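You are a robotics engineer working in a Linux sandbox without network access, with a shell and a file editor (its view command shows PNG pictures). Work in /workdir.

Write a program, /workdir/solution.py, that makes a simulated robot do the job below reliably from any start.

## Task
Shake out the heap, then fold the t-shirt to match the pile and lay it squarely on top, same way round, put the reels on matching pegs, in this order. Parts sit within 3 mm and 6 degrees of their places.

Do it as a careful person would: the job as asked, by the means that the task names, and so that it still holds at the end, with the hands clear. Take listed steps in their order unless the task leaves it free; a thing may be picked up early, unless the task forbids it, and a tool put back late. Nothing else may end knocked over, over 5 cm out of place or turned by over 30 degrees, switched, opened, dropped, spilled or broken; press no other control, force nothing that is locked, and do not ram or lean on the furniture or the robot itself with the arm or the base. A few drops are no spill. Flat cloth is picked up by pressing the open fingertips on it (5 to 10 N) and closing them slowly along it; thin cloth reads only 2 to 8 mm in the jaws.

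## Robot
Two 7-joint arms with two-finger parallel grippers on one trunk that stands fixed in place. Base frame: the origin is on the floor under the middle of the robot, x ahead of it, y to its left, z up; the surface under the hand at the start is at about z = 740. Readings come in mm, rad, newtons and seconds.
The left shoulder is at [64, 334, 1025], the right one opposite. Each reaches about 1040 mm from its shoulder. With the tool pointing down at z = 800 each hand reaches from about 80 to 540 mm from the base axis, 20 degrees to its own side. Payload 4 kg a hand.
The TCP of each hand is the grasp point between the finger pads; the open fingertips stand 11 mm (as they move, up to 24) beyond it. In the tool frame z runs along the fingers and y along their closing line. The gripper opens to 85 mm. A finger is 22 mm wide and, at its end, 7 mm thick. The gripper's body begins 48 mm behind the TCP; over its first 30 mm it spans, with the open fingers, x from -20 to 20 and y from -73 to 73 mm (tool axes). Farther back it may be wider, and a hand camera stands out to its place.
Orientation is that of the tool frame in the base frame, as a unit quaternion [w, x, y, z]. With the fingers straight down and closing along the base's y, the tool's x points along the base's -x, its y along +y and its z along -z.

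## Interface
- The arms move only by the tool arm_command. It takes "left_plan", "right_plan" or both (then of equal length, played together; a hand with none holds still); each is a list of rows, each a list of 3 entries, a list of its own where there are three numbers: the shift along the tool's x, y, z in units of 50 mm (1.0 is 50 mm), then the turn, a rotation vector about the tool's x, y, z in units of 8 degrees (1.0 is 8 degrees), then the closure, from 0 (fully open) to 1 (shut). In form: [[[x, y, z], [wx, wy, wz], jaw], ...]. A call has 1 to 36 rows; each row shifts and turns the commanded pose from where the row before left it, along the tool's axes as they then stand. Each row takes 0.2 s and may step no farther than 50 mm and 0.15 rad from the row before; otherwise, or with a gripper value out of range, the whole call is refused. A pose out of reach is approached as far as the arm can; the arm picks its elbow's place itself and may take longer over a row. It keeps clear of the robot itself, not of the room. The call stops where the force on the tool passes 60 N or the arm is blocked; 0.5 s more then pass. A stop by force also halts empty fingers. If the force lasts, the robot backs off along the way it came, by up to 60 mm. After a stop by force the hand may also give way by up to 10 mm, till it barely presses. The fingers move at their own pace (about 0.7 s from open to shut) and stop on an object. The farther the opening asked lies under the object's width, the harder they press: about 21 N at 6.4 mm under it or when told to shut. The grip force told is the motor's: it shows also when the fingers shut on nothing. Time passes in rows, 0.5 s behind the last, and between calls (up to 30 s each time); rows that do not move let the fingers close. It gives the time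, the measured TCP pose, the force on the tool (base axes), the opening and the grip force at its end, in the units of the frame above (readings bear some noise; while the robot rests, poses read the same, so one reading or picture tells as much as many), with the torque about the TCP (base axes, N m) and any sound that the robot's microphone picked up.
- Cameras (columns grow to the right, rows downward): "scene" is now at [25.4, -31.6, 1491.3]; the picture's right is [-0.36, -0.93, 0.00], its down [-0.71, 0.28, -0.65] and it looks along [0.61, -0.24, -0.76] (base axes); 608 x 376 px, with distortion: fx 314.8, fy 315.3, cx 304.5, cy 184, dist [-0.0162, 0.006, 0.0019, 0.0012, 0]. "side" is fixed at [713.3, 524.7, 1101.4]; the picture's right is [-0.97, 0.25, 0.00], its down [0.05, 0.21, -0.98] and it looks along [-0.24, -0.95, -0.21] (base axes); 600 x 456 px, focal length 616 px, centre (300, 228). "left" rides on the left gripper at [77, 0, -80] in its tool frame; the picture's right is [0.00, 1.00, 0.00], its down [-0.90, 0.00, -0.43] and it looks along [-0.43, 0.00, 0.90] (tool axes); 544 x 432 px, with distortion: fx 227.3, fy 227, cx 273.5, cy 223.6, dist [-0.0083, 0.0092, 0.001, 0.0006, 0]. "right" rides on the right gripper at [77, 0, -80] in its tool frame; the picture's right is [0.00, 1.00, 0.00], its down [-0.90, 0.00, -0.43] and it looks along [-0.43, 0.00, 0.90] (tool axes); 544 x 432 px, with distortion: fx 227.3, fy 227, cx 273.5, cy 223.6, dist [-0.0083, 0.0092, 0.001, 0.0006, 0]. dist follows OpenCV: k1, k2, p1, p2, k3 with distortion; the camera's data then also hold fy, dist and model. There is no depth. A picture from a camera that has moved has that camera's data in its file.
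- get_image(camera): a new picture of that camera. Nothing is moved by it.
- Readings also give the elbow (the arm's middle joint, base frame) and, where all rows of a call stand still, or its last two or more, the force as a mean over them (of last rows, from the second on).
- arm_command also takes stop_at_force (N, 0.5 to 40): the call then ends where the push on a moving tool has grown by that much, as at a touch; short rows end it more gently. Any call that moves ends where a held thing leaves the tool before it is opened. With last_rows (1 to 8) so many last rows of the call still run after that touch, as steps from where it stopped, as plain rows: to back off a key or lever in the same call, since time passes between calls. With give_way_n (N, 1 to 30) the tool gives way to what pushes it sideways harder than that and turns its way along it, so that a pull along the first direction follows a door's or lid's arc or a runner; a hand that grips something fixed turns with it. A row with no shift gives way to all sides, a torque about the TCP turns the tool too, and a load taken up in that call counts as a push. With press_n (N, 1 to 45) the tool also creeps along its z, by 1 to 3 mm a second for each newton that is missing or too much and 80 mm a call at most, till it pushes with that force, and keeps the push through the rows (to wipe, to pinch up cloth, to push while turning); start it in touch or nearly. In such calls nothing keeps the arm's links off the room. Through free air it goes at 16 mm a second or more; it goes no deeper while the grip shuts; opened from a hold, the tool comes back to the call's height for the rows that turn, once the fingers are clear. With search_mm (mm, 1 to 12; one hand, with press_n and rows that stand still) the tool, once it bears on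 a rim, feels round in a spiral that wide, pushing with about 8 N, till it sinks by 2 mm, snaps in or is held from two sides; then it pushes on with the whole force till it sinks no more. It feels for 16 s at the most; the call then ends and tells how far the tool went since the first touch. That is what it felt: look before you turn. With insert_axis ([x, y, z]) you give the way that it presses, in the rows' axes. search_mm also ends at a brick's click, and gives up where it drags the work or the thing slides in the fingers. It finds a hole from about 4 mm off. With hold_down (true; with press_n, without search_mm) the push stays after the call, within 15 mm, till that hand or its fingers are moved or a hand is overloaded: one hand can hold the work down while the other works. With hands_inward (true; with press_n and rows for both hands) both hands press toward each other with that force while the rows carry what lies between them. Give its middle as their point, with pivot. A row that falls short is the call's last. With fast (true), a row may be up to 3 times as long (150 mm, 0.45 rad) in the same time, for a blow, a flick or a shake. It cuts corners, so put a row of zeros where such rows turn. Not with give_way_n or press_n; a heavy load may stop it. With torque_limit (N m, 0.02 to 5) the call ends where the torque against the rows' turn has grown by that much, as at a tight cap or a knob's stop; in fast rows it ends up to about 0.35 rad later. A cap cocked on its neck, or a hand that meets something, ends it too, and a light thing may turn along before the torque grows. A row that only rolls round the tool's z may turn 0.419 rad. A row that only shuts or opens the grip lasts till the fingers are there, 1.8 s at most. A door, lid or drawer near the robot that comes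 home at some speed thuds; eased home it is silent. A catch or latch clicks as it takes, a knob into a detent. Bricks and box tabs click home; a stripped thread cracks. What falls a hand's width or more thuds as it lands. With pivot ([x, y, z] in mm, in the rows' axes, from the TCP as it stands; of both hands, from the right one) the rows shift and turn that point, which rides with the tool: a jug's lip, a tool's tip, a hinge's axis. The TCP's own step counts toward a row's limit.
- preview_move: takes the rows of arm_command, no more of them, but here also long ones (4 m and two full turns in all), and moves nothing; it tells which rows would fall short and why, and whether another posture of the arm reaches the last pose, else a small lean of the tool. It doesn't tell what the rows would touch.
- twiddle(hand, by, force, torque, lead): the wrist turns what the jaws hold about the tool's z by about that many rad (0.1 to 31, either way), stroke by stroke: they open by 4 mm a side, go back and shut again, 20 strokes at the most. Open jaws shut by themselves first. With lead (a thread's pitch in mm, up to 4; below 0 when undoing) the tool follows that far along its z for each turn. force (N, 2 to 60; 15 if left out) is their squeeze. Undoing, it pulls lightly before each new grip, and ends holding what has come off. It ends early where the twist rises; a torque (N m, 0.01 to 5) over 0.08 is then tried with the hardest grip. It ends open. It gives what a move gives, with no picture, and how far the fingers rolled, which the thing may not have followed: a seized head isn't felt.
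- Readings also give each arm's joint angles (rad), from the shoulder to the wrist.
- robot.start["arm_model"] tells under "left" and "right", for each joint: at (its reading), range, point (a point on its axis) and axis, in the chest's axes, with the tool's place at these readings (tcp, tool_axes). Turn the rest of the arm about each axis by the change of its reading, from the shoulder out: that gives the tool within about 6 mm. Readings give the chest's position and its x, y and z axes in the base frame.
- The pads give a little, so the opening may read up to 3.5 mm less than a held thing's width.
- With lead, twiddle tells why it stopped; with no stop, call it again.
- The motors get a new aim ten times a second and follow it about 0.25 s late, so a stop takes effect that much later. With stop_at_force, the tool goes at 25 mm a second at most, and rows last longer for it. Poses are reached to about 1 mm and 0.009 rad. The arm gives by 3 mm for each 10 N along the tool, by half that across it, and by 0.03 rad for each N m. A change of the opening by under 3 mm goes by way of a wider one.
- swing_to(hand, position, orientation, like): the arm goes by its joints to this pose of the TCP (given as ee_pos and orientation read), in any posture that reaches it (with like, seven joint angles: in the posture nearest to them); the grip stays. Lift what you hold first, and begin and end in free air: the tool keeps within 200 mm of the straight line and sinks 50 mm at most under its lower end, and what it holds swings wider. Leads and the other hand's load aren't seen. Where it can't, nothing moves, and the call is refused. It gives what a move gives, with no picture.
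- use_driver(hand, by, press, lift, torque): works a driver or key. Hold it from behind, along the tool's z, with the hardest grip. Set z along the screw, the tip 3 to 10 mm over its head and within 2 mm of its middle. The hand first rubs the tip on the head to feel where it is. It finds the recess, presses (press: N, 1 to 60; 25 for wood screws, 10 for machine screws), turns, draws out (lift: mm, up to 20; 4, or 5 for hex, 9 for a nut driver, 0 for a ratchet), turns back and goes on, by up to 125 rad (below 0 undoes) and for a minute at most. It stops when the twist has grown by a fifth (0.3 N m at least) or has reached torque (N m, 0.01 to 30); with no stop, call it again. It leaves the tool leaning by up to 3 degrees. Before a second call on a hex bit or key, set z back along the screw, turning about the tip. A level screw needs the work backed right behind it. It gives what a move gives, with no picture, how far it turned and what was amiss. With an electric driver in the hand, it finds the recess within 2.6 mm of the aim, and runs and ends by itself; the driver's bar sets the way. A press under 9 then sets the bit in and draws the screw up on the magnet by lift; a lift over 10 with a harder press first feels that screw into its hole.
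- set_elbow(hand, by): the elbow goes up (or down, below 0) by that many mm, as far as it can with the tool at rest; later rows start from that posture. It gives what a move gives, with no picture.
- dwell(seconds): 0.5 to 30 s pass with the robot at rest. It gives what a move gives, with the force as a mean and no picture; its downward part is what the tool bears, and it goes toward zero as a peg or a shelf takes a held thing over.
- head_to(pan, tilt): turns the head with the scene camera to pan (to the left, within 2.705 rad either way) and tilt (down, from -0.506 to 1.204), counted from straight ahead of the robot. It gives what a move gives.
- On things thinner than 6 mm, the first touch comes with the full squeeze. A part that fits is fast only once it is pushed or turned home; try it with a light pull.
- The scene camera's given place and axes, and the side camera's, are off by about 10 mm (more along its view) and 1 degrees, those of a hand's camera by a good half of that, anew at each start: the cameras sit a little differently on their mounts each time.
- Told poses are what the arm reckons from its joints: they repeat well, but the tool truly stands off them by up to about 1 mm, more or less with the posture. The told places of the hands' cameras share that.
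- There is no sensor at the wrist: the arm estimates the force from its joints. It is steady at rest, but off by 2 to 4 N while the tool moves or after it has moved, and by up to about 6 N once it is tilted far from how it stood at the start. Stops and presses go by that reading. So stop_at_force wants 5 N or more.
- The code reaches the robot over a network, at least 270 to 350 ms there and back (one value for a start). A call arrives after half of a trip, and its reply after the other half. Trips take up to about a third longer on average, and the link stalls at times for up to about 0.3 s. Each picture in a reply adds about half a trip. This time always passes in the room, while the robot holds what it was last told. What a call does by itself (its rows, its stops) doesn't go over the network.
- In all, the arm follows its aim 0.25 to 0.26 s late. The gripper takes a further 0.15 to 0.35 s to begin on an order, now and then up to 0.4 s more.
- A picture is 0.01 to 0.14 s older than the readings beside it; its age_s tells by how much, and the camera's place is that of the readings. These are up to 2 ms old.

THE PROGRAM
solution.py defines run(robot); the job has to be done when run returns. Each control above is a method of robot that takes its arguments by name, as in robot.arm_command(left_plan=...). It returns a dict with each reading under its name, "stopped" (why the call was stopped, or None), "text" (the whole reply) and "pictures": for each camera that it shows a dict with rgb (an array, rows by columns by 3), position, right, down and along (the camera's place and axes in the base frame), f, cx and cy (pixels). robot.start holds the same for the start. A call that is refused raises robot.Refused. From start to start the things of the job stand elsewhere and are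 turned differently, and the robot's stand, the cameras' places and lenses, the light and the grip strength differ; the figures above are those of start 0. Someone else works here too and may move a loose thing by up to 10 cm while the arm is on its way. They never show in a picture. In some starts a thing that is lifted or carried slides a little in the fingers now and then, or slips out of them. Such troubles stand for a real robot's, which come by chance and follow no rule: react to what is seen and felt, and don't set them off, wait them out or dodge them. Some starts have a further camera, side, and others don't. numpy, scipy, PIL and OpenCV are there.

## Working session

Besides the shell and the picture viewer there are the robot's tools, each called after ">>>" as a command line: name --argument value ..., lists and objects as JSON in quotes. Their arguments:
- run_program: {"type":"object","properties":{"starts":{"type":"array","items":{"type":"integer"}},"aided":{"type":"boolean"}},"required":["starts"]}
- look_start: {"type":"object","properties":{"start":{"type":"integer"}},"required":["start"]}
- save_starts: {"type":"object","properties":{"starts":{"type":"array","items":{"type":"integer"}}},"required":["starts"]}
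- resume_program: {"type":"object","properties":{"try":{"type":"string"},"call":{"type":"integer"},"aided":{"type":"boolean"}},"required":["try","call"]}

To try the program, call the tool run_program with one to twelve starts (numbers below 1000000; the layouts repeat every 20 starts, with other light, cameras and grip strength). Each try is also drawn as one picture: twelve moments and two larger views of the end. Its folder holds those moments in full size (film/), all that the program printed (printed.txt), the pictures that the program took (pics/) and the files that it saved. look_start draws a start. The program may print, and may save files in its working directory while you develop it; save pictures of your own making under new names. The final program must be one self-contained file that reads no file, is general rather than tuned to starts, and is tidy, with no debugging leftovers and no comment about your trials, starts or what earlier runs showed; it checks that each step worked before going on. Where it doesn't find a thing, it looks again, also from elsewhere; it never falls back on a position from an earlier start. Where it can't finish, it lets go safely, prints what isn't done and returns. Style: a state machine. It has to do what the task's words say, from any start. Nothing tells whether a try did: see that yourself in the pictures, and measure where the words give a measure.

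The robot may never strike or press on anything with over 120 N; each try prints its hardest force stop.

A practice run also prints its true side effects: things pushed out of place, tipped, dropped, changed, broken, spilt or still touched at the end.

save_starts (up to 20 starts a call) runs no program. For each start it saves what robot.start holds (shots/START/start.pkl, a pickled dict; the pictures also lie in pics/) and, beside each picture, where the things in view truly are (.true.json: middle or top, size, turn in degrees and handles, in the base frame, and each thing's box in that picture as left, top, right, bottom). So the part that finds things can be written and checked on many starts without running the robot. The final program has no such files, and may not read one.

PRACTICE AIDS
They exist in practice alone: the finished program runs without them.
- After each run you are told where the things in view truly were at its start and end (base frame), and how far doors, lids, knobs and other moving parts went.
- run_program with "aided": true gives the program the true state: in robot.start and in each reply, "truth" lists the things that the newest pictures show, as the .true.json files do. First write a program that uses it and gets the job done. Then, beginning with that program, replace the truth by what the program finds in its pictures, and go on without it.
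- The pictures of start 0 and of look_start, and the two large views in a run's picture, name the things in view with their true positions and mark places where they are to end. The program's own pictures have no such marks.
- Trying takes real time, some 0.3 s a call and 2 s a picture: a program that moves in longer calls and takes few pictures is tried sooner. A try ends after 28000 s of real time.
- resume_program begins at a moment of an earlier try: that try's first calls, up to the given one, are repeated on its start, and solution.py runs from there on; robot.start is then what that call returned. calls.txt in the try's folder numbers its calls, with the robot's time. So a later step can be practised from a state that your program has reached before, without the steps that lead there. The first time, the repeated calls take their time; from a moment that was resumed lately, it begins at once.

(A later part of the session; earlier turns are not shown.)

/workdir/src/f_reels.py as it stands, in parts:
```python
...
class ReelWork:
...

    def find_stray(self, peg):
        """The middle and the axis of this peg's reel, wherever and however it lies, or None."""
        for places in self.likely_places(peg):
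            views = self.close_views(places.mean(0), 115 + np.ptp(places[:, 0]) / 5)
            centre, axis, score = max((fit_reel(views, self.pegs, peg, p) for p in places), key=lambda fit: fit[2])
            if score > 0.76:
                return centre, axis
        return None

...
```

>>> run_program --starts '[12,13,14,15,16,17,18,19,20,22,27,51]' --aided true

```text
start 12: the program ran to its end; ended at 741 s after 328 calls; force stops 0; side effects: none; picture: runs/014_start12/film.png
truly, at the start (base frame, mm): mended teal t-shirt middle [557.0, -112.0, 773.0], its own corners (two of the hem, then the upper outer ends) [[459.0, -138.0, 742.0], [550.0, -150.0, 742.0], [630.0, -179.0, 743.0], [516.0, -44.0, 744.0]], the middle of its top edge [659.0, -78.0, 749.0], 22% lying open; blue darning wool reel middle [500.0, -414.0, 758.0], turned -110.0 degrees; green darning wool reel middle [633.0, -567.0, 758.0], turned -72.0 degrees; orange darning wool reel middle [562.0, -413.0, 758.0], turned -104.0 degrees; purple darning wool reel middle [574.0, -509.0, 758.0], turned -103.0 degrees; red darning wool reel middle [638.0, -427.0, 758.0], turned -87.0 degrees; yellow darning wool reel middle [748.0, -552.0, 758.0], turned -72.0 degrees
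truly, at the end (base frame, mm): mended teal t-shirt middle [557.0, -112.0, 773.0], its own corners (two of the hem, then the upper outer ends) [[459.0, -138.0, 742.0], [550.0, -150.0, 742.0], [630.0, -179.0, 743.0], [516.0, -44.0, 744.0]], the middle of its top edge [659.0, -78.0, 749.0], 22% lying open; blue darning wool reel middle [822.0, -423.0, 770.0], turned -95.0 degrees; green darning wool reel middle [770.0, -476.0, 770.0], turned -4.0 degrees; orange darning wool reel middle [718.0, -476.0, 770.0], turned -72.0 degrees; purple darning wool reel middle [822.0, -476.0, 770.0], turned -107.0 degrees; red darning wool reel middle [718.0, -424.0, 770.0], turned -92.0 degrees; yellow darning wool reel middle [770.0, -424.0, 770.0], turned -71.0 degrees; folded teal t-shirt middle [663.0, 351.0, 770.0], turned -87.0 degrees; folded teal t-shirt middle [669.0, 356.0, 750.0], turned -90.0 degrees
Setback: dropped
Setback: dropped
Setback: dropped
Setback: the reel was lost on the way
Setback: dropped
Setback: the reel is not where it was
Setback: the reel is not where it was
Setback: the reel was lost on the way

start 13: the program ran to its end; ended at 694 s after 297 calls; force stops 0; side effects: none; picture: runs/014_start13/film.png
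truly, at the start (base frame, mm): mended teal t-shirt middle [563.0, -127.0, 773.0], its own corners (two of the hem, then the upper outer ends) [[661.0, -102.0, 742.0], [570.0, -90.0, 742.0], [490.0, -60.0, 743.0], [604.0, -196.0, 744.0]], the middle of its top edge [461.0, -161.0, 749.0], 22% lying open; blue darning wool reel middle [507.0, -399.0, 758.0], turned -110.0 degrees; green darning wool reel middle [452.0, -429.0, 758.0], turned -91.0 degrees; orange darning wool reel middle [574.0, -419.0, 758.0], turned -81.0 degrees; purple darning wool reel middle [553.0, -483.0, 758.0], turned -105.0 degrees; red darning wool reel middle [648.0, -397.0, 758.0], turned -97.0 degrees; yellow darning wool reel middle [685.0, -536.0, 758.0], turned -96.0 degrees
truly, at the end (base frame, mm): mended teal t-shirt middle [564.0, -127.0, 769.0], its own corners (two of the hem, then the upper outer ends) [[661.0, -102.0, 742.0], [570.0, -88.0, 742.0], [489.0, -61.0, 743.0], [604.0, -196.0, 744.0]], the middle of its top edge [462.0, -163.0, 748.0], 23% lying open; blue darning wool reel middle [822.0, -424.0, 770.0], turned -108.0 degrees; green darning wool reel middle [771.0, -476.0, 770.0], turned -87.0 degrees; orange darning wool reel middle [719.0, -476.0, 770.0], turned -83.0 degrees; purple darning wool reel middle [822.0, -475.0, 770.0], turned -107.0 degrees; red darning wool reel middle [718.0, -424.0, 770.0], turned -96.0 degrees; yellow darning wool reel middle [770.0, -424.0, 770.0], turned -92.0 degrees; black pressure disc middle [485.0, 565.0, 747.0], turned -90.0 degrees; folded teal t-shirt middle [523.0, 342.0, 770.0], turned -72.0 degrees; folded teal t-shirt middle [526.0, 353.0, 750.0], turned -75.0 degrees; orange grip ring middle [568.0, 562.0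, 750.0], turned -90.0 degrees
Setback: dropped

start 14: the program ran to its end; ended at 446 s after 191 calls; force stops 0; side effects: none; picture: runs/014_start14/film.png
truly, at the start (base frame, mm): mended teal t-shirt middle [557.0, -112.0, 773.0], its own corners (two of the hem, then the upper outer ends) [[459.0, -138.0, 742.0], [550.0, -150.0, 742.0], [630.0, -179.0, 743.0], [516.0, -44.0, 744.0]], the middle of its top edge [659.0, -78.0, 749.0], 22% lying open; blue darning wool reel middle [430.0, -405.0, 758.0], turned -115.0 degrees; green darning wool reel middle [631.0, -565.0, 758.0], turned -70.0 degrees; orange darning wool reel middle [563.0, -418.0, 758.0], turned -99.0 degrees; purple darning wool reel middle [697.0, -553.0, 758.0], turned -124.0 degrees; red darning wool reel middle [634.0, -428.0, 758.0], turned -97.0 degrees; yellow darning wool reel middle [608.0, -481.0, 758.0], turned -88.0 degrees
truly, at the end (base frame, mm): mended teal t-shirt middle [557.0, -114.0, 771.0], its own corners (two of the hem, then the upper outer ends) [[459.0, -138.0, 742.0], [550.0, -150.0, 742.0], [630.0, -179.0, 743.0], [516.0, -44.0, 744.0]], the middle of its top edge [658.0, -78.0, 748.0], 23% lying open; blue darning wool reel middle [823.0, -424.0, 770.0], turned -175.0 degrees; green darning wool reel middle [770.0, -476.0, 770.0], turned -69.0 degrees; orange darning wool reel middle [718.0, -475.0, 770.0], turned -157.0 degrees; purple darning wool reel middle [823.0, -476.0, 770.0], turned -127.0 degrees; red darning wool reel middle [718.0, -423.0, 770.0], turned -96.0 degrees; yellow darning wool reel middle [771.0, -424.0, 770.0], turned -91.0 degrees; black pressure disc middle [485.0, 565.0, 747.0], turned -90.0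 degrees; folded teal t-shirt middle [571.0, 341.0, 770.0], turned -65.0 degrees; orange grip ring middle [568.0, 562.0, 750.0], turned -90.0 degrees; folded teal t-shirt middle [572.0, 351.0, 750.0], turned -68.0 degrees; dark green screw cap middle [620.0, 630.0, 762.0], turned -90.0 degrees
Setback: dropped
Setback: the fingers met something beside the reel
Setback: dropped

start 15: the program ran to its end; ended at 591 s after 246 calls; force stops 0; side effects: none; picture: runs/014_start15/film.png
truly, at the start (base frame, mm): mended teal t-shirt middle [557.0, -112.0, 773.0], its own corners (two of the hem, then the upper outer ends) [[459.0, -138.0, 742.0], [550.0, -150.0, 742.0], [630.0, -179.0, 743.0], [516.0, -44.0, 744.0]], the middle of its top edge [659.0, -78.0, 749.0], 22% lying open; blue darning wool reel middle [459.0, -426.0, 758.0], turned -103.0 degrees; green darning wool reel middle [589.0, -576.0, 758.0], turned -58.0 degrees; orange darning wool reel middle [534.0, -413.0, 758.0], turned -93.0 degrees; purple darning wool reel middle [539.0, -500.0, 758.0], turned -72.0 degrees; red darning wool reel middle [636.0, -419.0, 758.0], turned -71.0 degrees; yellow darning wool reel middle [645.0, -509.0, 758.0], turned -88.0 degrees
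truly, at the end (base frame, mm): mended teal t-shirt middle [556.0, -111.0, 772.0], its own corners (two of the hem, then the upper outer ends) [[459.0, -138.0, 742.0], [550.0, -150.0, 742.0], [630.0, -179.0, 743.0], [516.0, -44.0, 744.0]], the middle of its top edge [659.0, -78.0, 749.0], 22% lying open; blue darning wool reel middle [822.0, -423.0, 770.0], turned -93.0 degrees; green darning wool reel middle [770.0, -476.0, 770.0], turned -53.0 degrees; orange darning wool reel middle [718.0, -476.0, 770.0], turned -82.0 degrees; purple darning wool reel middle [822.0, -476.0, 770.0], turned -8.0 degrees; red darning wool reel middle [718.0, -425.0, 770.0], turned -54.0 degrees; yellow darning wool reel middle [770.0, -424.0, 770.0], turned -152.0 degrees; folded teal t-shirt middle [623.0, 299.0, 770.0], turned -55.0 degrees; folded teal t-shirt middle [623.0, 303.0, 750.0], turned -57.0 degrees
Setback: the reel was lost on the way
Setback: dropped
Setback: dropped
Setback: the reel was lost on the way
Setback: dropped
Setback: the reel is not where it was

start 16: the program ran to its end; ended at 1308 s after 569 calls; force stops 0; side effects: none; picture: runs/014_start16/film.png
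truly, at the start (base frame, mm): mended teal t-shirt middle [557.0, -112.0, 773.0], its own corners (two of the hem, then the upper outer ends) [[459.0, -138.0, 742.0], [550.0, -150.0, 742.0], [630.0, -179.0, 743.0], [516.0, -44.0, 744.0]], the middle of its top edge [659.0, -78.0, 749.0], 22% lying open; blue darning wool reel middle [485.0, -427.0, 758.0], turned -82.0 degrees; green darning wool reel middle [615.0, -539.0, 758.0], turned -91.0 degrees; orange darning wool reel middle [550.0, -430.0, 758.0], turned -100.0 degrees; purple darning wool reel middle [524.0, -512.0, 758.0], turned -95.0 degrees; red darning wool reel middle [606.0, -418.0, 758.0], turned -96.0 degrees; yellow darning wool reel middle [644.0, -489.0, 758.0], turned -91.0 degrees
truly, at the end (base frame, mm): 
Setback: the reel is not where it was
Setback: dropped
Setback: dropped
Setback: dropped
Setback: dropped
Setback: the reel was lost on the way
Setback: the fingers met something beside the reel
Setback: the fingers met something beside the reel
Setback: the fingers met something beside the reel
Setback: the fingers met something beside the reel
Setback: the fingers met something beside the reel
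Setback: the fingers met something beside the reel
Setback: the fingers met something beside the reel
Setback: the fingers met something beside the reel
Setback: the fingers met something beside the reel
Setback: the fingers met something beside the reel
Not done: putting the reels on their pegs

start 17: the program ran to its end; ended at 536 s after 230 calls; force stops 0; side effects: none; picture: runs/014_start17/film.png
truly, at the start (base frame, mm): mended teal t-shirt middle [557.0, -112.0, 773.0], its own corners (two of the hem, then the upper outer ends) [[459.0, -138.0, 742.0], [550.0, -150.0, 742.0], [630.0, -179.0, 743.0], [516.0, -44.0, 744.0]], the middle of its top edge [659.0, -78.0, 749.0], 22% lying open; blue darning wool reel middle [492.0, -426.0, 758.0], turned -103.0 degrees; green darning wool reel middle [571.0, -541.0, 758.0], turned -120.0 degrees; orange darning wool reel middle [576.0, -399.0, 758.0], turned -94.0 degrees; purple darning wool reel middle [576.0, -469.0, 758.0], turned -105.0 degrees; red darning wool reel middle [637.0, -397.0, 758.0], turned -87.0 degrees; yellow darning wool reel middle [638.0, -466.0, 758.0], turned -116.0 degrees
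truly, at the end (base frame, mm): mended teal t-shirt middle [557.0, -112.0, 773.0], its own corners (two of the hem, then the upper outer ends) [[459.0, -138.0, 742.0], [550.0, -150.0, 742.0], [630.0, -179.0, 743.0], [516.0, -44.0, 744.0]], the middle of its top edge [659.0, -78.0, 749.0], 22% lying open; blue darning wool reel middle [822.0, -423.0, 770.0], turned -168.0 degrees; green darning wool reel middle [770.0, -476.0, 770.0], turned -116.0 degrees; orange darning wool reel middle [718.0, -476.0, 770.0], turned -99.0 degrees; purple darning wool reel middle [822.0, -476.0, 770.0], turned -103.0 degrees; red darning wool reel middle [718.0, -425.0, 770.0], turned -89.0 degrees; yellow darning wool reel middle [770.0, -424.0, 770.0], turned -63.0 degrees; black pressure disc middle [485.0, 565.0, 747.0], turned -90.0 degrees; orange grip ring middle [568.0, 562.0, 750.0], turned -90.0 degrees; folded teal t-shirt middle [426.0, 277.0, 770.0], turned -67.0 degrees; folded teal t-shirt middle [428.0, 288.0, 750.0], turned -69.0 degrees; dark green screw cap middle [620.0, 630.0, 762.0], turned -90.0 degrees
Setback: dropped
Setback: dropped
Setback: the reel did not go onto its peg
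Setback: dropped
Setback: the reel is not where it was
Setback: the reel is not where it was

start 18: the program ran to its end; ended at 412 s after 181 calls; force stops 0; side effects: none; picture: runs/014_start18/film.png
truly, at the start (base frame, mm): mended teal t-shirt middle [563.0, -127.0, 773.0], its own corners (two of the hem, then the upper outer ends) [[661.0, -102.0, 742.0], [570.0, -90.0, 742.0], [490.0, -60.0, 743.0], [604.0, -196.0, 744.0]], the middle of its top edge [461.0, -161.0, 749.0], 22% lying open; blue darning wool reel middle [450.0, -397.0, 758.0], turned -111.0 degrees; green darning wool reel middle [502.0, -465.0, 758.0], turned -92.0 degrees; orange darning wool reel middle [513.0, -409.0, 758.0], turned -114.0 degrees; purple darning wool reel middle [556.0, -521.0, 758.0], turned -89.0 degrees; red darning wool reel middle [650.0, -402.0, 758.0], turned -94.0 degrees; yellow darning wool reel middle [619.0, -486.0, 758.0], turned -59.0 degrees; folded teal t-shirt middle [552.0, 294.0, 770.0], turned -60.0 degrees
truly, at the end (base frame, mm): 
Setback: the reel is not where it was
Setback: dropped
Setback: dropped

start 19: the program ran to its end; ended at 2535 s after 1160 calls; force stops 0; side effects: none; picture: runs/014_start19/film.png
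truly, at the start (base frame, mm): mended teal t-shirt middle [557.0, -112.0, 773.0], its own corners (two of the hem, then the upper outer ends) [[459.0, -138.0, 742.0], [550.0, -150.0, 742.0], [630.0, -179.0, 743.0], [516.0, -44.0, 744.0]], the middle of its top edge [659.0, -78.0, 749.0], 22% lying open; blue darning wool reel middle [462.0, -403.0, 758.0], turned -101.0 degrees; green darning wool reel middle [466.0, -488.0, 758.0], turned -106.0 degrees; orange darning wool reel middle [541.0, -404.0, 758.0], turned -113.0 degrees; purple darning wool reel middle [569.0, -502.0, 758.0], turned -91.0 degrees; red darning wool reel middle [605.0, -403.0, 758.0], turned -106.0 degrees; yellow darning wool reel middle [637.0, -484.0, 758.0], turned -101.0 degrees
truly, at the end (base frame, mm): mended teal t-shirt middle [555.0, -112.0, 768.0], its own corners (two of the hem, then the upper outer ends) [[459.0, -138.0, 742.0], [549.0, -151.0, 742.0], [638.0, -178.0, 742.0], [516.0, -44.0, 744.0]], the middle of its top edge [658.0, -76.0, 749.0], 22% lying open; blue darning wool reel middle [822.0, -424.0, 770.0], turned -81.0 degrees; green darning wool reel middle [748.0, -435.0, 769.0], turned 0.0 degrees; orange darning wool reel middle [718.0, -475.0, 770.0], turned -115.0 degrees; purple darning wool reel middle [574.0, -266.0, 756.0], turned -159.0 degrees; red darning wool reel middle [670.0, -230.0, 758.0], turned 100.0 degrees; yellow darning wool reel middle [670.0, -137.0, 758.0], turned -82.0 degrees; black pressure disc middle [485.0, 565.0, 747.0], turned -90.0 degrees; green punch barrel middle [515.0, 670.0, 810.0], turned -90.0 degrees; orange grip ring middle [568.0, 562.0, 750.0], turned -90.0 degrees; folded teal t-shirt middle [610.0, 389.0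, 770.0], turned -97.0 degrees; folded teal t-shirt middle [615.0, 393.0, 750.0], turned -100.0 degrees; dark green screw cap middle [620.0, 630.0, 762.0], turned -90.0 degrees
Setback: dropped
Setback: dropped
Setback: the reel is not where it was
Setback: the reel is not where it was
Setback: dropped
Setback: the reel was lost on the way
Setback: the reel did not go onto its peg
Setback: dropped
Setback: the fingers met something beside the reel
Setback: the fingers met something beside the reel
Setback: the fingers met something beside the reel
Setback: the fingers met something beside the reel
Setback: the fingers met something beside the reel
Setback: the fingers met something beside the reel
Setback: the fingers met something beside the reel
Setback: the fingers met something beside the reel
Setback: the fingers met something beside the reel
Setback: the reel did not go onto its peg
Setback: dropped
Setback: the reel did not go onto its peg
Setback: the reel did not go onto its peg
Setback: the reel did not go onto its peg
Setback: the reel did not go onto its peg
Not done: putting the reels on their pegs

start 20: the program ran to its end; ended at 696 s after 316 calls; force stops 0; side effects: none; picture: runs/014_start20/film.png
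truly, at the start (base frame, mm): mended teal t-shirt middle [557.0, -112.0, 773.0], its own corners (two of the hem, then the upper outer ends) [[459.0, -138.0, 742.0], [550.0, -150.0, 742.0], [630.0, -179.0, 743.0], [516.0, -44.0, 744.0]], the middle of its top edge [659.0, -78.0, 749.0], 22% lying open; blue darning wool reel middle [502.0, -425.0, 758.0], turned -102.0 degrees; green darning wool reel middle [568.0, -550.0, 758.0], turned -92.0 degrees; orange darning wool reel middle [568.0, -418.0, 758.0], turned -93.0 degrees; purple darning wool reel middle [633.0, -549.0, 758.0], turned -72.0 degrees; red darning wool reel middle [646.0, -410.0, 758.0], turned -92.0 degrees; yellow darning wool reel middle [625.0, -487.0, 758.0], turned -106.0 degrees; folded teal t-shirt middle [426.0, 275.0, 770.0], turned -67.0 degrees
truly, at the end (base frame, mm): mended teal t-shirt middle [557.0, -112.0, 773.0], its own corners (two of the hem, then the upper outer ends) [[459.0, -138.0, 742.0], [550.0, -150.0, 742.0], [630.0, -179.0, 743.0], [516.0, -44.0, 744.0]], the middle of its top edge [659.0, -78.0, 749.0], 22% lying open; blue darning wool reel middle [822.0, -424.0, 770.0], turned -165.0 degrees; green darning wool reel middle [770.0, -476.0, 770.0], turned -78.0 degrees; orange darning wool reel middle [717.0, -476.0, 770.0], turned -96.0 degrees; purple darning wool reel middle [822.0, -476.0, 770.0], turned 71.0 degrees; red darning wool reel middle [718.0, -424.0, 770.0], turned -3.0 degrees; yellow darning wool reel middle [770.0, -425.0, 770.0], turned -119.0 degrees; black pressure disc middle [485.0, 565.0, 747.0], turned -90.0 degrees; orange grip ring middle [568.0, 562.0, 750.0], turned -90.0 degrees; folded teal t-shirt middle [426.0, 275.0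, 770.0], turned -67.0 degrees; folded teal t-shirt middle [428.0, 285.0, 750.0], turned -70.0 degrees; dark green screw cap middle [620.0, 630.0, 762.0], turned -90.0 degrees
Setback: the reel is not where it was
Setback: dropped
Setback: dropped
Setback: dropped
Setback: dropped
Setback: dropped

start 22: the program ran to its end; ended at 1298 s after 611 calls; force stops 0; side effects: reel red on the floor; picture: runs/014_start22/film.png
truly, at the start (base frame, mm): mended teal t-shirt middle [563.0, -127.0, 773.0], its own corners (two of the hem, then the upper outer ends) [[661.0, -102.0, 742.0], [570.0, -90.0, 742.0], [490.0, -60.0, 743.0], [604.0, -196.0, 744.0]], the middle of its top edge [461.0, -161.0, 749.0], 22% lying open; blue darning wool reel middle [505.0, -396.0, 758.0], turned -80.0 degrees; green darning wool reel middle [512.0, -489.0, 758.0], turned -51.0 degrees; orange darning wool reel middle [569.0, -403.0, 758.0], turned -104.0 degrees; purple darning wool reel middle [656.0, -566.0, 758.0], turned -67.0 degrees; red darning wool reel middle [633.0, -426.0, 758.0], turned -87.0 degrees; yellow darning wool reel middle [724.0, -553.0, 758.0], turned -88.0 degrees
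truly, at the end (base frame, mm): mended teal t-shirt middle [564.0, -129.0, 770.0], its own corners (two of the hem, then the upper outer ends) [[661.0, -102.0, 742.0], [570.0, -89.0, 742.0], [490.0, -61.0, 743.0], [604.0, -196.0, 744.0]], the middle of its top edge [461.0, -162.0, 749.0], 22% lying open; blue darning wool reel middle [981.0, -416.0, 757.0], turned -7.0 degrees; green darning wool reel middle [770.0, -476.0, 770.0], turned 155.0 degrees; orange darning wool reel middle [718.0, -476.0, 770.0], turned -107.0 degrees; purple darning wool reel middle [822.0, -475.0, 770.0], turned -130.0 degrees; red darning wool reel middle [-137.0, -477.0, 17.0], turned -90.0 degrees; yellow darning wool reel middle [770.0, -424.0, 770.0], turned -91.0 degrees; black pressure disc middle [485.0, 565.0, 747.0], turned -90.0 degrees; orange grip ring middle [568.0, 562.0, 750.0], turned -90.0 degrees; folded teal t-shirt middle [545.0, 290.0, 770.0], turned -93.0 degrees; folded teal t-shirt middle [551.0, 295.0, 750.0], turned -96.0 degrees; dark green screw cap middle [620.0, 630.0, 762.0], turned -90.0 degrees
Setback: dropped
Setback: dropped
Setback: dropped
Setback: the reel was lost on the way
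Setback: dropped
Not done: putting the reels on their pegs

start 27: the program ran to its end; ended at 768 s after 345 calls; force stops 0; side effects: none; picture: runs/014_start27/film.png
truly, at the start (base frame, mm): mended teal t-shirt middle [563.0, -128.0, 773.0], its own corners (two of the hem, then the upper outer ends) [[661.0, -102.0, 742.0], [570.0, -90.0, 742.0], [490.0, -61.0, 743.0], [604.0, -196.0, 744.0]], the middle of its top edge [461.0, -162.0, 749.0], 22% lying open; blue darning wool reel middle [495.0, -405.0, 758.0], turned -85.0 degrees; green darning wool reel middle [541.0, -533.0, 758.0], turned -97.0 degrees; orange darning wool reel middle [570.0, -417.0, 758.0], turned -95.0 degrees; purple darning wool reel middle [666.0, -541.0, 758.0], turned -105.0 degrees; red darning wool reel middle [649.0, -428.0, 758.0], turned -93.0 degrees; yellow darning wool reel middle [601.0, -513.0, 758.0], turned -112.0 degrees; folded teal t-shirt middle [441.0, 268.0, 770.0], turned -120.0 degrees; folded teal t-shirt middle [443.0, 272.0, 750.0], turned -122.0 degrees
truly, at the end (base frame, mm): mended teal t-shirt middle [564.0, -127.0, 767.0], its own corners (two of the hem, then the upper outer ends) [[661.0, -102.0, 742.0], [570.0, -88.0, 742.0], [489.0, -61.0, 743.0], [604.0, -196.0, 744.0]], the middle of its top edge [462.0, -163.0, 749.0], 22% lying open; blue darning wool reel middle [821.0, -424.0, 770.0], turned -180.0 degrees; green darning wool reel middle [770.0, -476.0, 770.0], turned -87.0 degrees; orange darning wool reel middle [717.0, -476.0, 770.0], turned -36.0 degrees; purple darning wool reel middle [821.0, -476.0, 770.0], turned -106.0 degrees; red darning wool reel middle [718.0, -424.0, 770.0], turned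 -93.0 degrees; yellow darning wool reel middle [769.0, -424.0, 770.0], turned -111.0 degrees; black pressure disc middle [485.0, 565.0, 747.0], turned -90.0 degrees; orange grip ring middle [568.0, 562.0, 750.0], turned -90.0 degrees; folded teal t-shirt middle [441.0, 268.0, 770.0], turned -120.0 degrees; folded teal t-shirt middle [443.0, 272.0, 750.0], turned -122.0 degrees
Setback: dropped
Setback: dropped
Setback: dropped
Setback: the reel is not where it was
Setback: the reel is not where it was
Setback: dropped

start 51: the program ran to its end; ended at 429 s after 183 calls; force stops 0; side effects: none; picture: runs/014_start51/film.png
truly, at the start (base frame, mm): mended teal t-shirt middle [557.0, -112.0, 773.0], its own corners (two of the hem, then the upper outer ends) [[459.0, -138.0, 742.0], [550.0, -150.0, 742.0], [630.0, -179.0, 743.0], [516.0, -44.0, 744.0]], the middle of its top edge [659.0, -78.0, 749.0], 22% lying open; blue darning wool reel middle [440.0, -406.0, 758.0], turned -105.0 degrees; green darning wool reel middle [510.0, -530.0, 758.0], turned -108.0 degrees; orange darning wool reel middle [536.0, -396.0, 758.0], turned -101.0 degrees; purple darning wool reel middle [562.0, -472.0, 758.0], turned -85.0 degrees; red darning wool reel middle [645.0, -401.0, 758.0], turned -103.0 degrees; yellow darning wool reel middle [657.0, -530.0, 758.0], turned -98.0 degrees
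truly, at the end (base frame, mm): mended teal t-shirt middle [557.0, -112.0, 773.0], its own corners (two of the hem, then the upper outer ends) [[459.0, -138.0, 742.0], [550.0, -150.0, 742.0], [630.0, -179.0, 743.0], [516.0, -44.0, 744.0]], the middle of its top edge [659.0, -78.0, 749.0], 22% lying open; blue darning wool reel middle [822.0, -424.0, 770.0], turned 92.0 degrees; green darning wool reel middle [770.0, -476.0, 770.0], turned -104.0 degrees; orange darning wool reel middle [718.0, -476.0, 770.0], turned -103.0 degrees; purple darning wool reel middle [822.0, -477.0, 770.0], turned -77.0 degrees; red darning wool reel middle [718.0, -423.0, 770.0], turned -129.0 degrees; yellow darning wool reel middle [770.0, -424.0, 770.0], turned -91.0 degrees; black pressure disc middle [485.0, 565.0, 747.0], turned -90.0 degrees; folded teal t-shirt middle [556.0, 329.0, 770.0], turned -110.0 degrees; orange grip ring middle [568.0, 562.0, 750.0], turned -90.0 degrees; folded teal t-shirt middle [559.0, 332.0, 750.0], turned -112.0 degrees
Setback: dropped
Setback: dropped
Setback: dropped
Setback: dropped
```

```bash
cd /workdir/runs; grep -H DONE 014_start*/log.txt | sed 's/\/log.txt//'; for s in 16 19 22; do echo "--- $s"; grep -E '^->|^==stand|SETBACK|DROPPED|REFUSED' 014_start$s/log.txt | cut -c1-190 | uniq | sed 's/SETBACK/SB/; s/find_stray/fs/' | grep -v -E '^==stand|SB dropped' | head -36; done
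```

```text
014_start12:DONE 4 8 [5 1 1 5 3 3]
014_start13:DONE 4 1 [1 1 1 9 1 1]
014_start14:DONE 4 3 [2 1 1 1 1 5]
014_start15:DONE 4 6 [3 1 1 3 3 3]
014_start16:DONE 3 16 [ 1 12  5  5  1  3]
014_start17:DONE 4 6 [1 1 3 5 1 3]
014_start18:DONE 4 3 [1 1 1 1 5 2]
014_start19:DONE 3 23 [ 1 12 12 12 12  6]
014_start20:DONE 4 6 [1 3 3 2 5 3]
014_start22:DONE 3 5 [ 1 16  6  1  5 16]
014_start27:DONE 4 6 [5 2 5 1 3 1]
014_start51:DONE 4 4 [1 2 3 2 1 2]
--- 16
SB the reel is not where it was
DROPPED 0.3
DROPPED 0.74
-> fs [[747.38, -643.97, 757.05], [-1.0, 0.01, 0.02]] [4, 5] [('gre', [748, -642, 757], 90)]
-> stand_up None [4, 5] [('gre', [669, -228, 756], 90)]
-> fs [[668.56, -229.6, 757.0], [1.0, 0.0, 0.01]] [4, 5] [('gre', [669, -228, 756], 90)]
-> stand_up None [4, 5] []
-> fs [[656.57, -232.86, 757.56], [0.0, 0.16, 0.99]] [4, 5] []
-> stand_up None [4, 5] []
DROPPED 0.9
-> fs [[736.81, -447.17, 769.5], [-0.94, -0.31, 0.11]] [2, 4, 5] [('yel', [739, -447, 769], 90)]
-> stand_up None [2, 4, 5] [('yel', [668, -219, 757], 90)]
-> fs [[667.63, -221.09, 757.02], [-0.99, -0.16, 0.02]] [2, 4, 5] [('yel', [668, -219, 757], 90)]
-> stand_up None [2, 4, 5] []
-> fs [[657.66, -231.96, 759.43], [0.02, 0.04, 1.0]] [2, 4, 5] []
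-> stand_up None [2, 4, 5] []
DROPPED 0.86
-> fs [[742.43, -448.88, 769.5], [-0.75, 0.66, 0.0]] [0, 2, 3, 4, 5] []
SB the reel was lost on the way
-> fs [[738.9, -440.04, 769.5], [-0.67, 0.74, 0.01]] [0, 2, 3, 4, 5] [('red', [740, -440, 768], 90)]
SB the fingers met something beside the reel
-> fs [[738.86, -440.34, 769.5], [0.67, -0.74, 0.01]] [0, 2, 3, 4, 5] [('red', [740, -440, 768], 90)]
SB the fingers met something beside the reel
-> fs [[738.72, -439.93, 769.5], [-0.69, 0.73, 0.01]] [0, 2, 3, 4, 5] [('red', [740, -440, 768], 90)]
SB the fingers met something beside the reel
-> fs [[738.61, -440.11, 769.5], [-0.67, 0.74, 0.01]] [0, 2, 3, 4, 5] [('red', [740, -440, 768], 90)]
SB the fingers met something beside the reel
-> fs [[738.62, -439.77, 769.5], [-0.68, 0.73, 0.03]] [0, 2, 3, 4, 5] [('red', [740, -440, 768], 90)]
SB the fingers met something beside the reel
-> fs [[738.4, -440.21, 769.5], [-0.67, 0.74, 0.03]] [0, 2, 3, 4, 5] [('red', [740, -440, 768], 90)]
SB the fingers met something beside the reel
-> fs [[739.0, -440.07, 769.5], [0.68, -0.74, 0.01]] [0, 2, 3, 4, 5] [('red', [740, -440, 768], 90)]
SB the fingers met something beside the reel
-> fs [[738.63, -439.95, 769.5], [-0.68, 0.73, 0.01]] [0, 2, 3, 4, 5] [('red', [740, -440, 768], 90)]
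SB the fingers met something beside the reel
-> fs [[738.72, -439.96, 769.5], [-0.67, 0.75, 0.02]] [0, 2, 3, 4, 5] [('red', [740, -440, 768], 90)]
--- 19
DROPPED 0.93
-> fs [[808.33, -453.97, 769.55], [0.91, -0.41, 0.04]] [] [('pur', [810, -451, 769], 90)]
-> stand_up None [] [('pur', [659, -233, 757], 90)]
-> fs None [] [('pur', [659, -233, 757], 90)]
DROPPED 0.26
SB the reel is not where it was
-> fs [[596.39, -407.04, 795.02], [0.05, 0.04, 1.0]] [] [('blu', [598, -407, 794], 0), ('pur', [659, -233, 757], 90)]
-> stand_up None [] [('blu', [689, -221, 757], 90), ('pur', [657, -234, 756], 90)]
-> fs [[688.55, -222.68, 757.11], [-0.95, -0.32, 0.03]] [] [('blu', [689, -221, 757], 90), ('pur', [657, -234, 756], 90)]
-> stand_up None [] [('pur', [652, -235, 757], 90)]
DROPPED 0.8
-> fs [[750.62, -439.53, 769.5], [-0.72, 0.68, 0.1]] [5] [('gre', [751, -441, 769], 90), ('pur', [652, -235, 757], 90)]
SB the reel was lost on the way
-> fs None [5] [('gre', [752, -436, 769], 90), ('pur', [652, -235, 757], 90)]
SB the reel did not go onto its peg
DROPPED 0.51
-> fs [[714.8, -453.56, 772.11], [0.01, 0.02, 1.0]] [5] [('gre', [748, -438, 768], 90), ('pur', [652, -235, 757], 90), ('yel', [715, -453, 770], 0)]
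SB the fingers met something beside the reel
-> fs [[715.06, -453.69, 772.3], [-0.05, 0.03, 1.0]] [5] [('gre', [748, -438, 768], 90), ('pur', [652, -235, 757], 90), ('yel', [715, -453, 770], 0)]
SB the fingers met something beside the reel
-> fs [[714.97, -454.0, 772.19], [-0.02, 0.03, 1.0]] [5] [('gre', [748, -437, 768], 90), ('pur', [652, -235, 757], 90), ('yel', [715, -453, 770], 0)]
SB the fingers met something beside the reel
-> fs [[714.84, -453.6, 771.94], [-0.03, 0.02, 1.0]] [5] [('gre', [749, -437, 768], 90), ('pur', [652, -235, 757], 90), ('yel', [715, -453, 770], 0)]
SB the fingers met something beside the reel
-> fs [[714.39, -454.53, 771.91], [-0.01, 0.06, 1.0]] [5] [('gre', [749, -437, 768], 90), ('pur', [652, -235, 757], 90), ('yel', [715, -453, 770], 0)]
SB the fingers met something beside the reel
-> fs [[714.48, -453.99, 772.26], [-0.0, 0.04, 1.0]] [5] [('gre', [750, -437, 768], 90), ('pur', [652, -235, 757], 90), ('yel', [715, -453, 770], 0)]
SB the fingers met something beside the reel
-> fs [[714.63, -453.62, 771.96], [0.01, -0.01, 1.0]] [5] [('gre', [750, -437, 768], 90), ('pur', [652, -235, 757], 90), ('yel', [715, -453, 770], 0)]
SB the fingers met something beside the reel
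-> fs [[714.07, -454.13, 772.08], [-0.02, 0.04, 1.0]] [5] [('gre', [750, -437, 768], 90), ('pur', [652, -235, 757], 90), ('yel', [715, -453, 770], 0)]
SB the fingers met something beside the reel
-> fs [[714.01, -453.99, 772.09], [-0.03, 0.03, 1.0]] [5] [('gre', [750, -438, 768], 90), ('pur', [652, -235, 757], 90), ('yel', [715, -453, 770], 0)]
SB the fingers met something beside the reel
-> fs [[713.97, -453.76, 772.52], [0.01, 0.01, 1.0]] [5] [('gre', [750, -438, 768], 90), ('pur', [652, -235, 757], 90), ('yel', [715, -453, 770], 0)]
-> stand_up None [5] [('gre', [752, -435, 768], 90), ('pur', [652, -235, 757], 90)]
--- 22
DROPPED 0.41
-> fs [[789.12, -521.73, 757.63], [-0.7, 0.68, 0.22]] [] [('pur', [790, -526, 757], 90)]
-> stand_up None [] [('pur', [674, -233, 756], 90)]
-> fs [[673.38, -233.0, 757.0], [-0.78, 0.63, 0.0]] [] [('pur', [674, -233, 756], 90)]
-> stand_up None [] [('pur', [669, -230, 759], 177)]
-> fs [[669.15, -230.21, 757.5], [0.12, 0.08, 0.99]] [] [('pur', [669, -230, 759], 177)]
-> stand_up None [] [('pur', [671, -229, 760], 172)]
DROPPED 0.76
-> fs None [4] [('blu', [981, -416, 757], 92)]
DROPPED 0.96
-> fs [[752.09, -464.79, 769.56], [-0.8, -0.61, 0.02]] [4] [('blu', [981, -416, 757], 92), ('gre', [752, -464, 769], 90)]
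SB the reel was lost on the way
-> fs [[750.73, -465.08, 769.55], [-0.84, -0.54, 0.04]] [4] [('blu', [981, -416, 757], 92), ('gre', [751, -464, 769], 90)]
-> stand_up None [4] [('blu', [981, -416, 757], 92), ('gre', [674, -228, 756], 90)]
-> fs [[672.65, -229.17, 757.0], [-0.9, -0.43, 0.08]] [4] [('blu', [981, -416, 757], 92), ('gre', [674, -228, 756], 90)]
-> stand_up None [4] [('blu', [981, -416, 757], 92), ('gre', [671, -141, 757], 90)]
-> fs [[671.6, -141.72, 757.0], [-0.9, -0.44, 0.0]] [4] [('blu', [981, -416, 757], 92), ('gre', [671, -141, 757], 90)]
-> stand_up None [4] [('blu', [981, -416, 757], 92)]
DROPPED 0.7
-> fs None [0, 2, 3, 4] [('blu', [981, -416, 757], 92), ('red', [-137, -477, 17], 90)]
-> check_pegs None [0, 2, 3, 4] [('blu', [981, -416, 757], 92), ('red', [-137, -477, 17], 90)]
```

```bash
cd /workdir/runs; for s in 12 15 16 19 22; do echo "--- $s"; grep -B3 -A0 'lost on the way' 014_start$s/log.txt | grep -v -E 'pkl|^--|==' | cut -c1-170; done; echo; for s in 13 14 17; do echo "--- $s"; grep -E '^->|SETBACK|DROPPED|REFUSED' 014_start$s/log.txt | cut -c1-170 | grep -v 'SETBACK dropped'; done
```

```text
--- 12
#155 t=361.5 R399 grip<stand_up r:708,-550,772 w70.4 F0,1,0 e-2  
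#156 t=363.8 R401 grip<stand_up r:708,-550,772 w48.8 F-1,0,0 e-2  
#157 t=369.1 R406 carry<carry r:671,-230,852 w0.0 F0,0,0 e-1 stopped in row 18 (right hand): the held thing left the tool; the commanded pose is now th 
SETBACK the reel was lost on the way
#288 t=645.3 R725 grip<stand_up r:710,-483,807 w44.9 F2,1,-1 e-3  
#289 t=647.1 R726 grip<stand_up r:711,-483,808 w33.7 F3,0,0 e-3  
#290 t=651.5 R731 carry<carry r:672,-224,852 w0.0 F2,2,-2 e1 stopped in row 16 (right hand): the held thing left the tool; the commanded pose is now th 
SETBACK the reel was lost on the way
--- 15
#25 t=74.7 R74 grip<pick r:537,-498,773 w48.0 F-1,0,0 e-0  
#26 t=76.5 R76 grip<pick r:538,-498,773 w32.8 F-1,0,0 e-0  
#27 t=80.3 R82 carry<carry r:819,-474,830 w0.0 F-1,0,0 e0  
SETBACK the reel was lost on the way
#166 t=402.1 R448 grip<stand_up r:743,-458,784 w67.2 F-2,0,2 e-4  
#167 t=404.4 R451 grip<stand_up r:743,-458,784 w47.7 F-1,0,1 e-4  
#168 t=408.6 R456 carry<carry r:668,-231,854 w0.0 F-1,0,1 e-3 stopped in row 14 (right hand): the held thing left the tool; the commanded pose is now th 
SETBACK the reel was lost on the way
--- 16
#321 t=743.2 R923 grip<stand_up r:742,-449,783 w70.4 F0,-1,-1 e-3  
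#322 t=745.6 R926 grip<stand_up r:743,-454,787 w48.8 F5,-5,2 e-3  
#323 t=748.1 R931 carry<carry r:727,-374,873 w9.2 F0,1,-2 e-3 stopped in row 9 (right hand): the held thing left the tool; the commanded pose is now the 
SETBACK the reel was lost on the way
--- 19
#309 t=670.9 R868 grip<stand_up r:750,-439,784 w67.3 F0,-2,1 e-1  
#310 t=676.9 R876 grip<stand_up r:756,-438,786 w41.2 F10,0,-2 e-2  
#311 t=679.6 R880 carry<carry r:753,-424,795 w39.9 F1,-2,0 e-1 stopped in row 10 (right hand): the arm was blocked (hand on something outside); the comma 
SETBACK the reel was lost on the way
--- 22
#301 t=641.3 R766 grip<stand_up r:753,-464,784 w52.1 F1,1,1 e-5  
#302 t=647.3 R772 grip<stand_up r:754,-466,785 w40.3 F1,0,1 e-5  
#303 t=649.7 R774 carry<carry r:753,-465,784 w41.4 F1,-2,-1 e-3 stopped in row 8 (right hand): the arm was blocked (hand on something outside); the comman 
SETBACK the reel was lost on the way

--- 13
DROPPED 0.28
-> find_stray [[839.51, -676.54, 757.0], [-0.78, -0.62, 0.11]] [2, 4, 5] [('yel', [839, -675, 757], 91)]
-> stand_up None [2, 4, 5] [('yel', [669, -229, 756], 90)]
-> find_stray [[669.38, -230.93, 757.0], [-0.89, -0.45, 0.05]] [2, 4, 5] [('yel', [669, -229, 756], 90)]
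-> stand_up None [2, 4, 5] [('yel', [669, -232, 756], 90)]
-> find_stray [[669.97, -233.5, 757.0], [-0.88, -0.47, 0.05]] [2, 4, 5] [('yel', [669, -232, 756], 90)]
-> stand_up None [2, 4, 5] [('yel', [670, -231, 757], 90)]
-> find_stray [[670.23, -229.65, 757.0], [-0.9, -0.43, 0.04]] [2, 4, 5] [('yel', [670, -231, 757], 90)]
-> stand_up None [2, 4, 5] [('yel', [668, -227, 757], 90)]
-> find_stray [[669.27, -227.74, 757.33], [-0.89, -0.46, 0.03]] [2, 4, 5] [('yel', [668, -227, 757], 90)]
-> stand_up None [2, 4, 5] []
-> find_stray [[635.77, -271.03, 757.0], [-0.79, 0.61, 0.03]] [2, 4, 5] [('yel', [636, -271, 757], 90)]
-> stand_up None [2, 4, 5] []
-> find_stray [[669.75, -230.08, 759.02], [0.03, 0.01, 1.0]] [2, 4, 5] []
-> stand_up None [2, 4, 5] []
-> check_pegs None [0, 1, 2, 3, 4, 5] []
--- 14
DROPPED 0.8
-> find_stray [[732.76, -409.19, 769.5], [-0.87, 0.49, 0.0]] [4] [('blu', [734, -408, 769], 90)]
SETBACK the fingers met something beside the reel
-> find_stray [[732.57, -408.65, 769.5], [-0.87, 0.5, 0.04]] [4] [('blu', [734, -408, 769], 90)]
-> stand_up None [4] [('blu', [667, -235, 757], 90)]
-> find_stray [[666.18, -235.63, 757.0], [0.87, -0.5, 0.0]] [4] [('blu', [667, -235, 757], 90)]
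-> stand_up None [4] []
DROPPED 0.83
-> check_pegs None [0, 1, 2, 3, 4, 5] []
--- 17
DROPPED 0.7
-> find_stray [[743.41, -436.61, 771.3], [0.07, -0.06, 1.0]] [4] [('blu', [745, -436, 770], 0)]
-> stand_up None [4] []
DROPPED 0.43
SETBACK the reel did not go onto its peg
DROPPED 0.61
SETBACK the reel is not where it was
SETBACK the reel is not where it was
-> find_stray [[704.03, -323.35, 757.0], [0.36, 0.93, 0.01]] [2, 4, 5] [('yel', [705, -323, 757], 90)]
-> stand_up None [2, 4, 5] []
-> check_pegs None [0, 1, 2, 3, 4, 5] []
```

```bash
cd /workdir/runs; for d in 011_start* 012_start*; do echo -n "${d}: "; awk '/^==/{m=$1; if(m!="==hang_by_hem") printf "%s ", substr(m,3,3)=="sha"?substr(m,12,3):substr(m,3,6); if(m=="==fold_side") exit} m=="==hang_by_hem" && /set_opening<release/{split(substr($5,3),p,","); printf "%s ", (p[1]>620?"HEM":"side")}' $d/log.txt; echo; done
```

```text
011_start24: ONE TIPS TIPS TIPS HEM STEP STEP STEP STEP STEP STEP 
011_start25: ONE TIPS TIPS TIPS HEM STEP STEP STEP STEP STEP STEP 
011_start26: ONE TIPS TIPS TIPS HEM STEP STEP STEP STEP STEP STEP 
011_start27: ONE TIPS TIPS TIPS HEM STEP STEP STEP STEP STEP STEP 
011_start28: ONE TIPS TIPS ONE TIPS ONE TIPS ONE TIPS 
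011_start29: ONE TIPS TIPS ONE TIPS TIPS HEM STEP STEP STEP STEP STEP STEP 
011_start30: ONE TIPS TIPS TIPS ONE TIPS ONE TIPS ONE 
011_start31: ONE TIPS TIPS ONE TIPS TIPS HEM STEP STEP STEP STEP STEP STEP 
011_start32: ONE TIPS TIPS TIPS TIPS ONE TIPS TIPS TIPS 
011_start33: ONE TIPS TIPS ONE TIPS TIPS TIPS TIPS ONE 
011_start34: ONE TIPS ONE TIPS ONE TIPS ONE TIPS TIPS 
011_start35: ONE TIPS TIPS TIPS ONE TIPS TIPS TIPS ONE 
012_start40: top one two side HEM fold_s 
012_start41: top one two two HEM fold_s 
012_start43: top one two two one two side HEM fold_s 
012_start45: top one two two HEM fold_s 
012_start47: top one two HEM fold_s 
012_start48: top one two two HEM fold_s 
012_start49: top one two one two two HEM HEM HEM 
012_start51: top one two side HEM fold_s 
012_start52: top one two HEM fold_s 
012_start54: top one two side HEM fold_s 
012_start56: top one two one two two side HEM HEM 
012_start59: top one two two side HEM fold_s 
```

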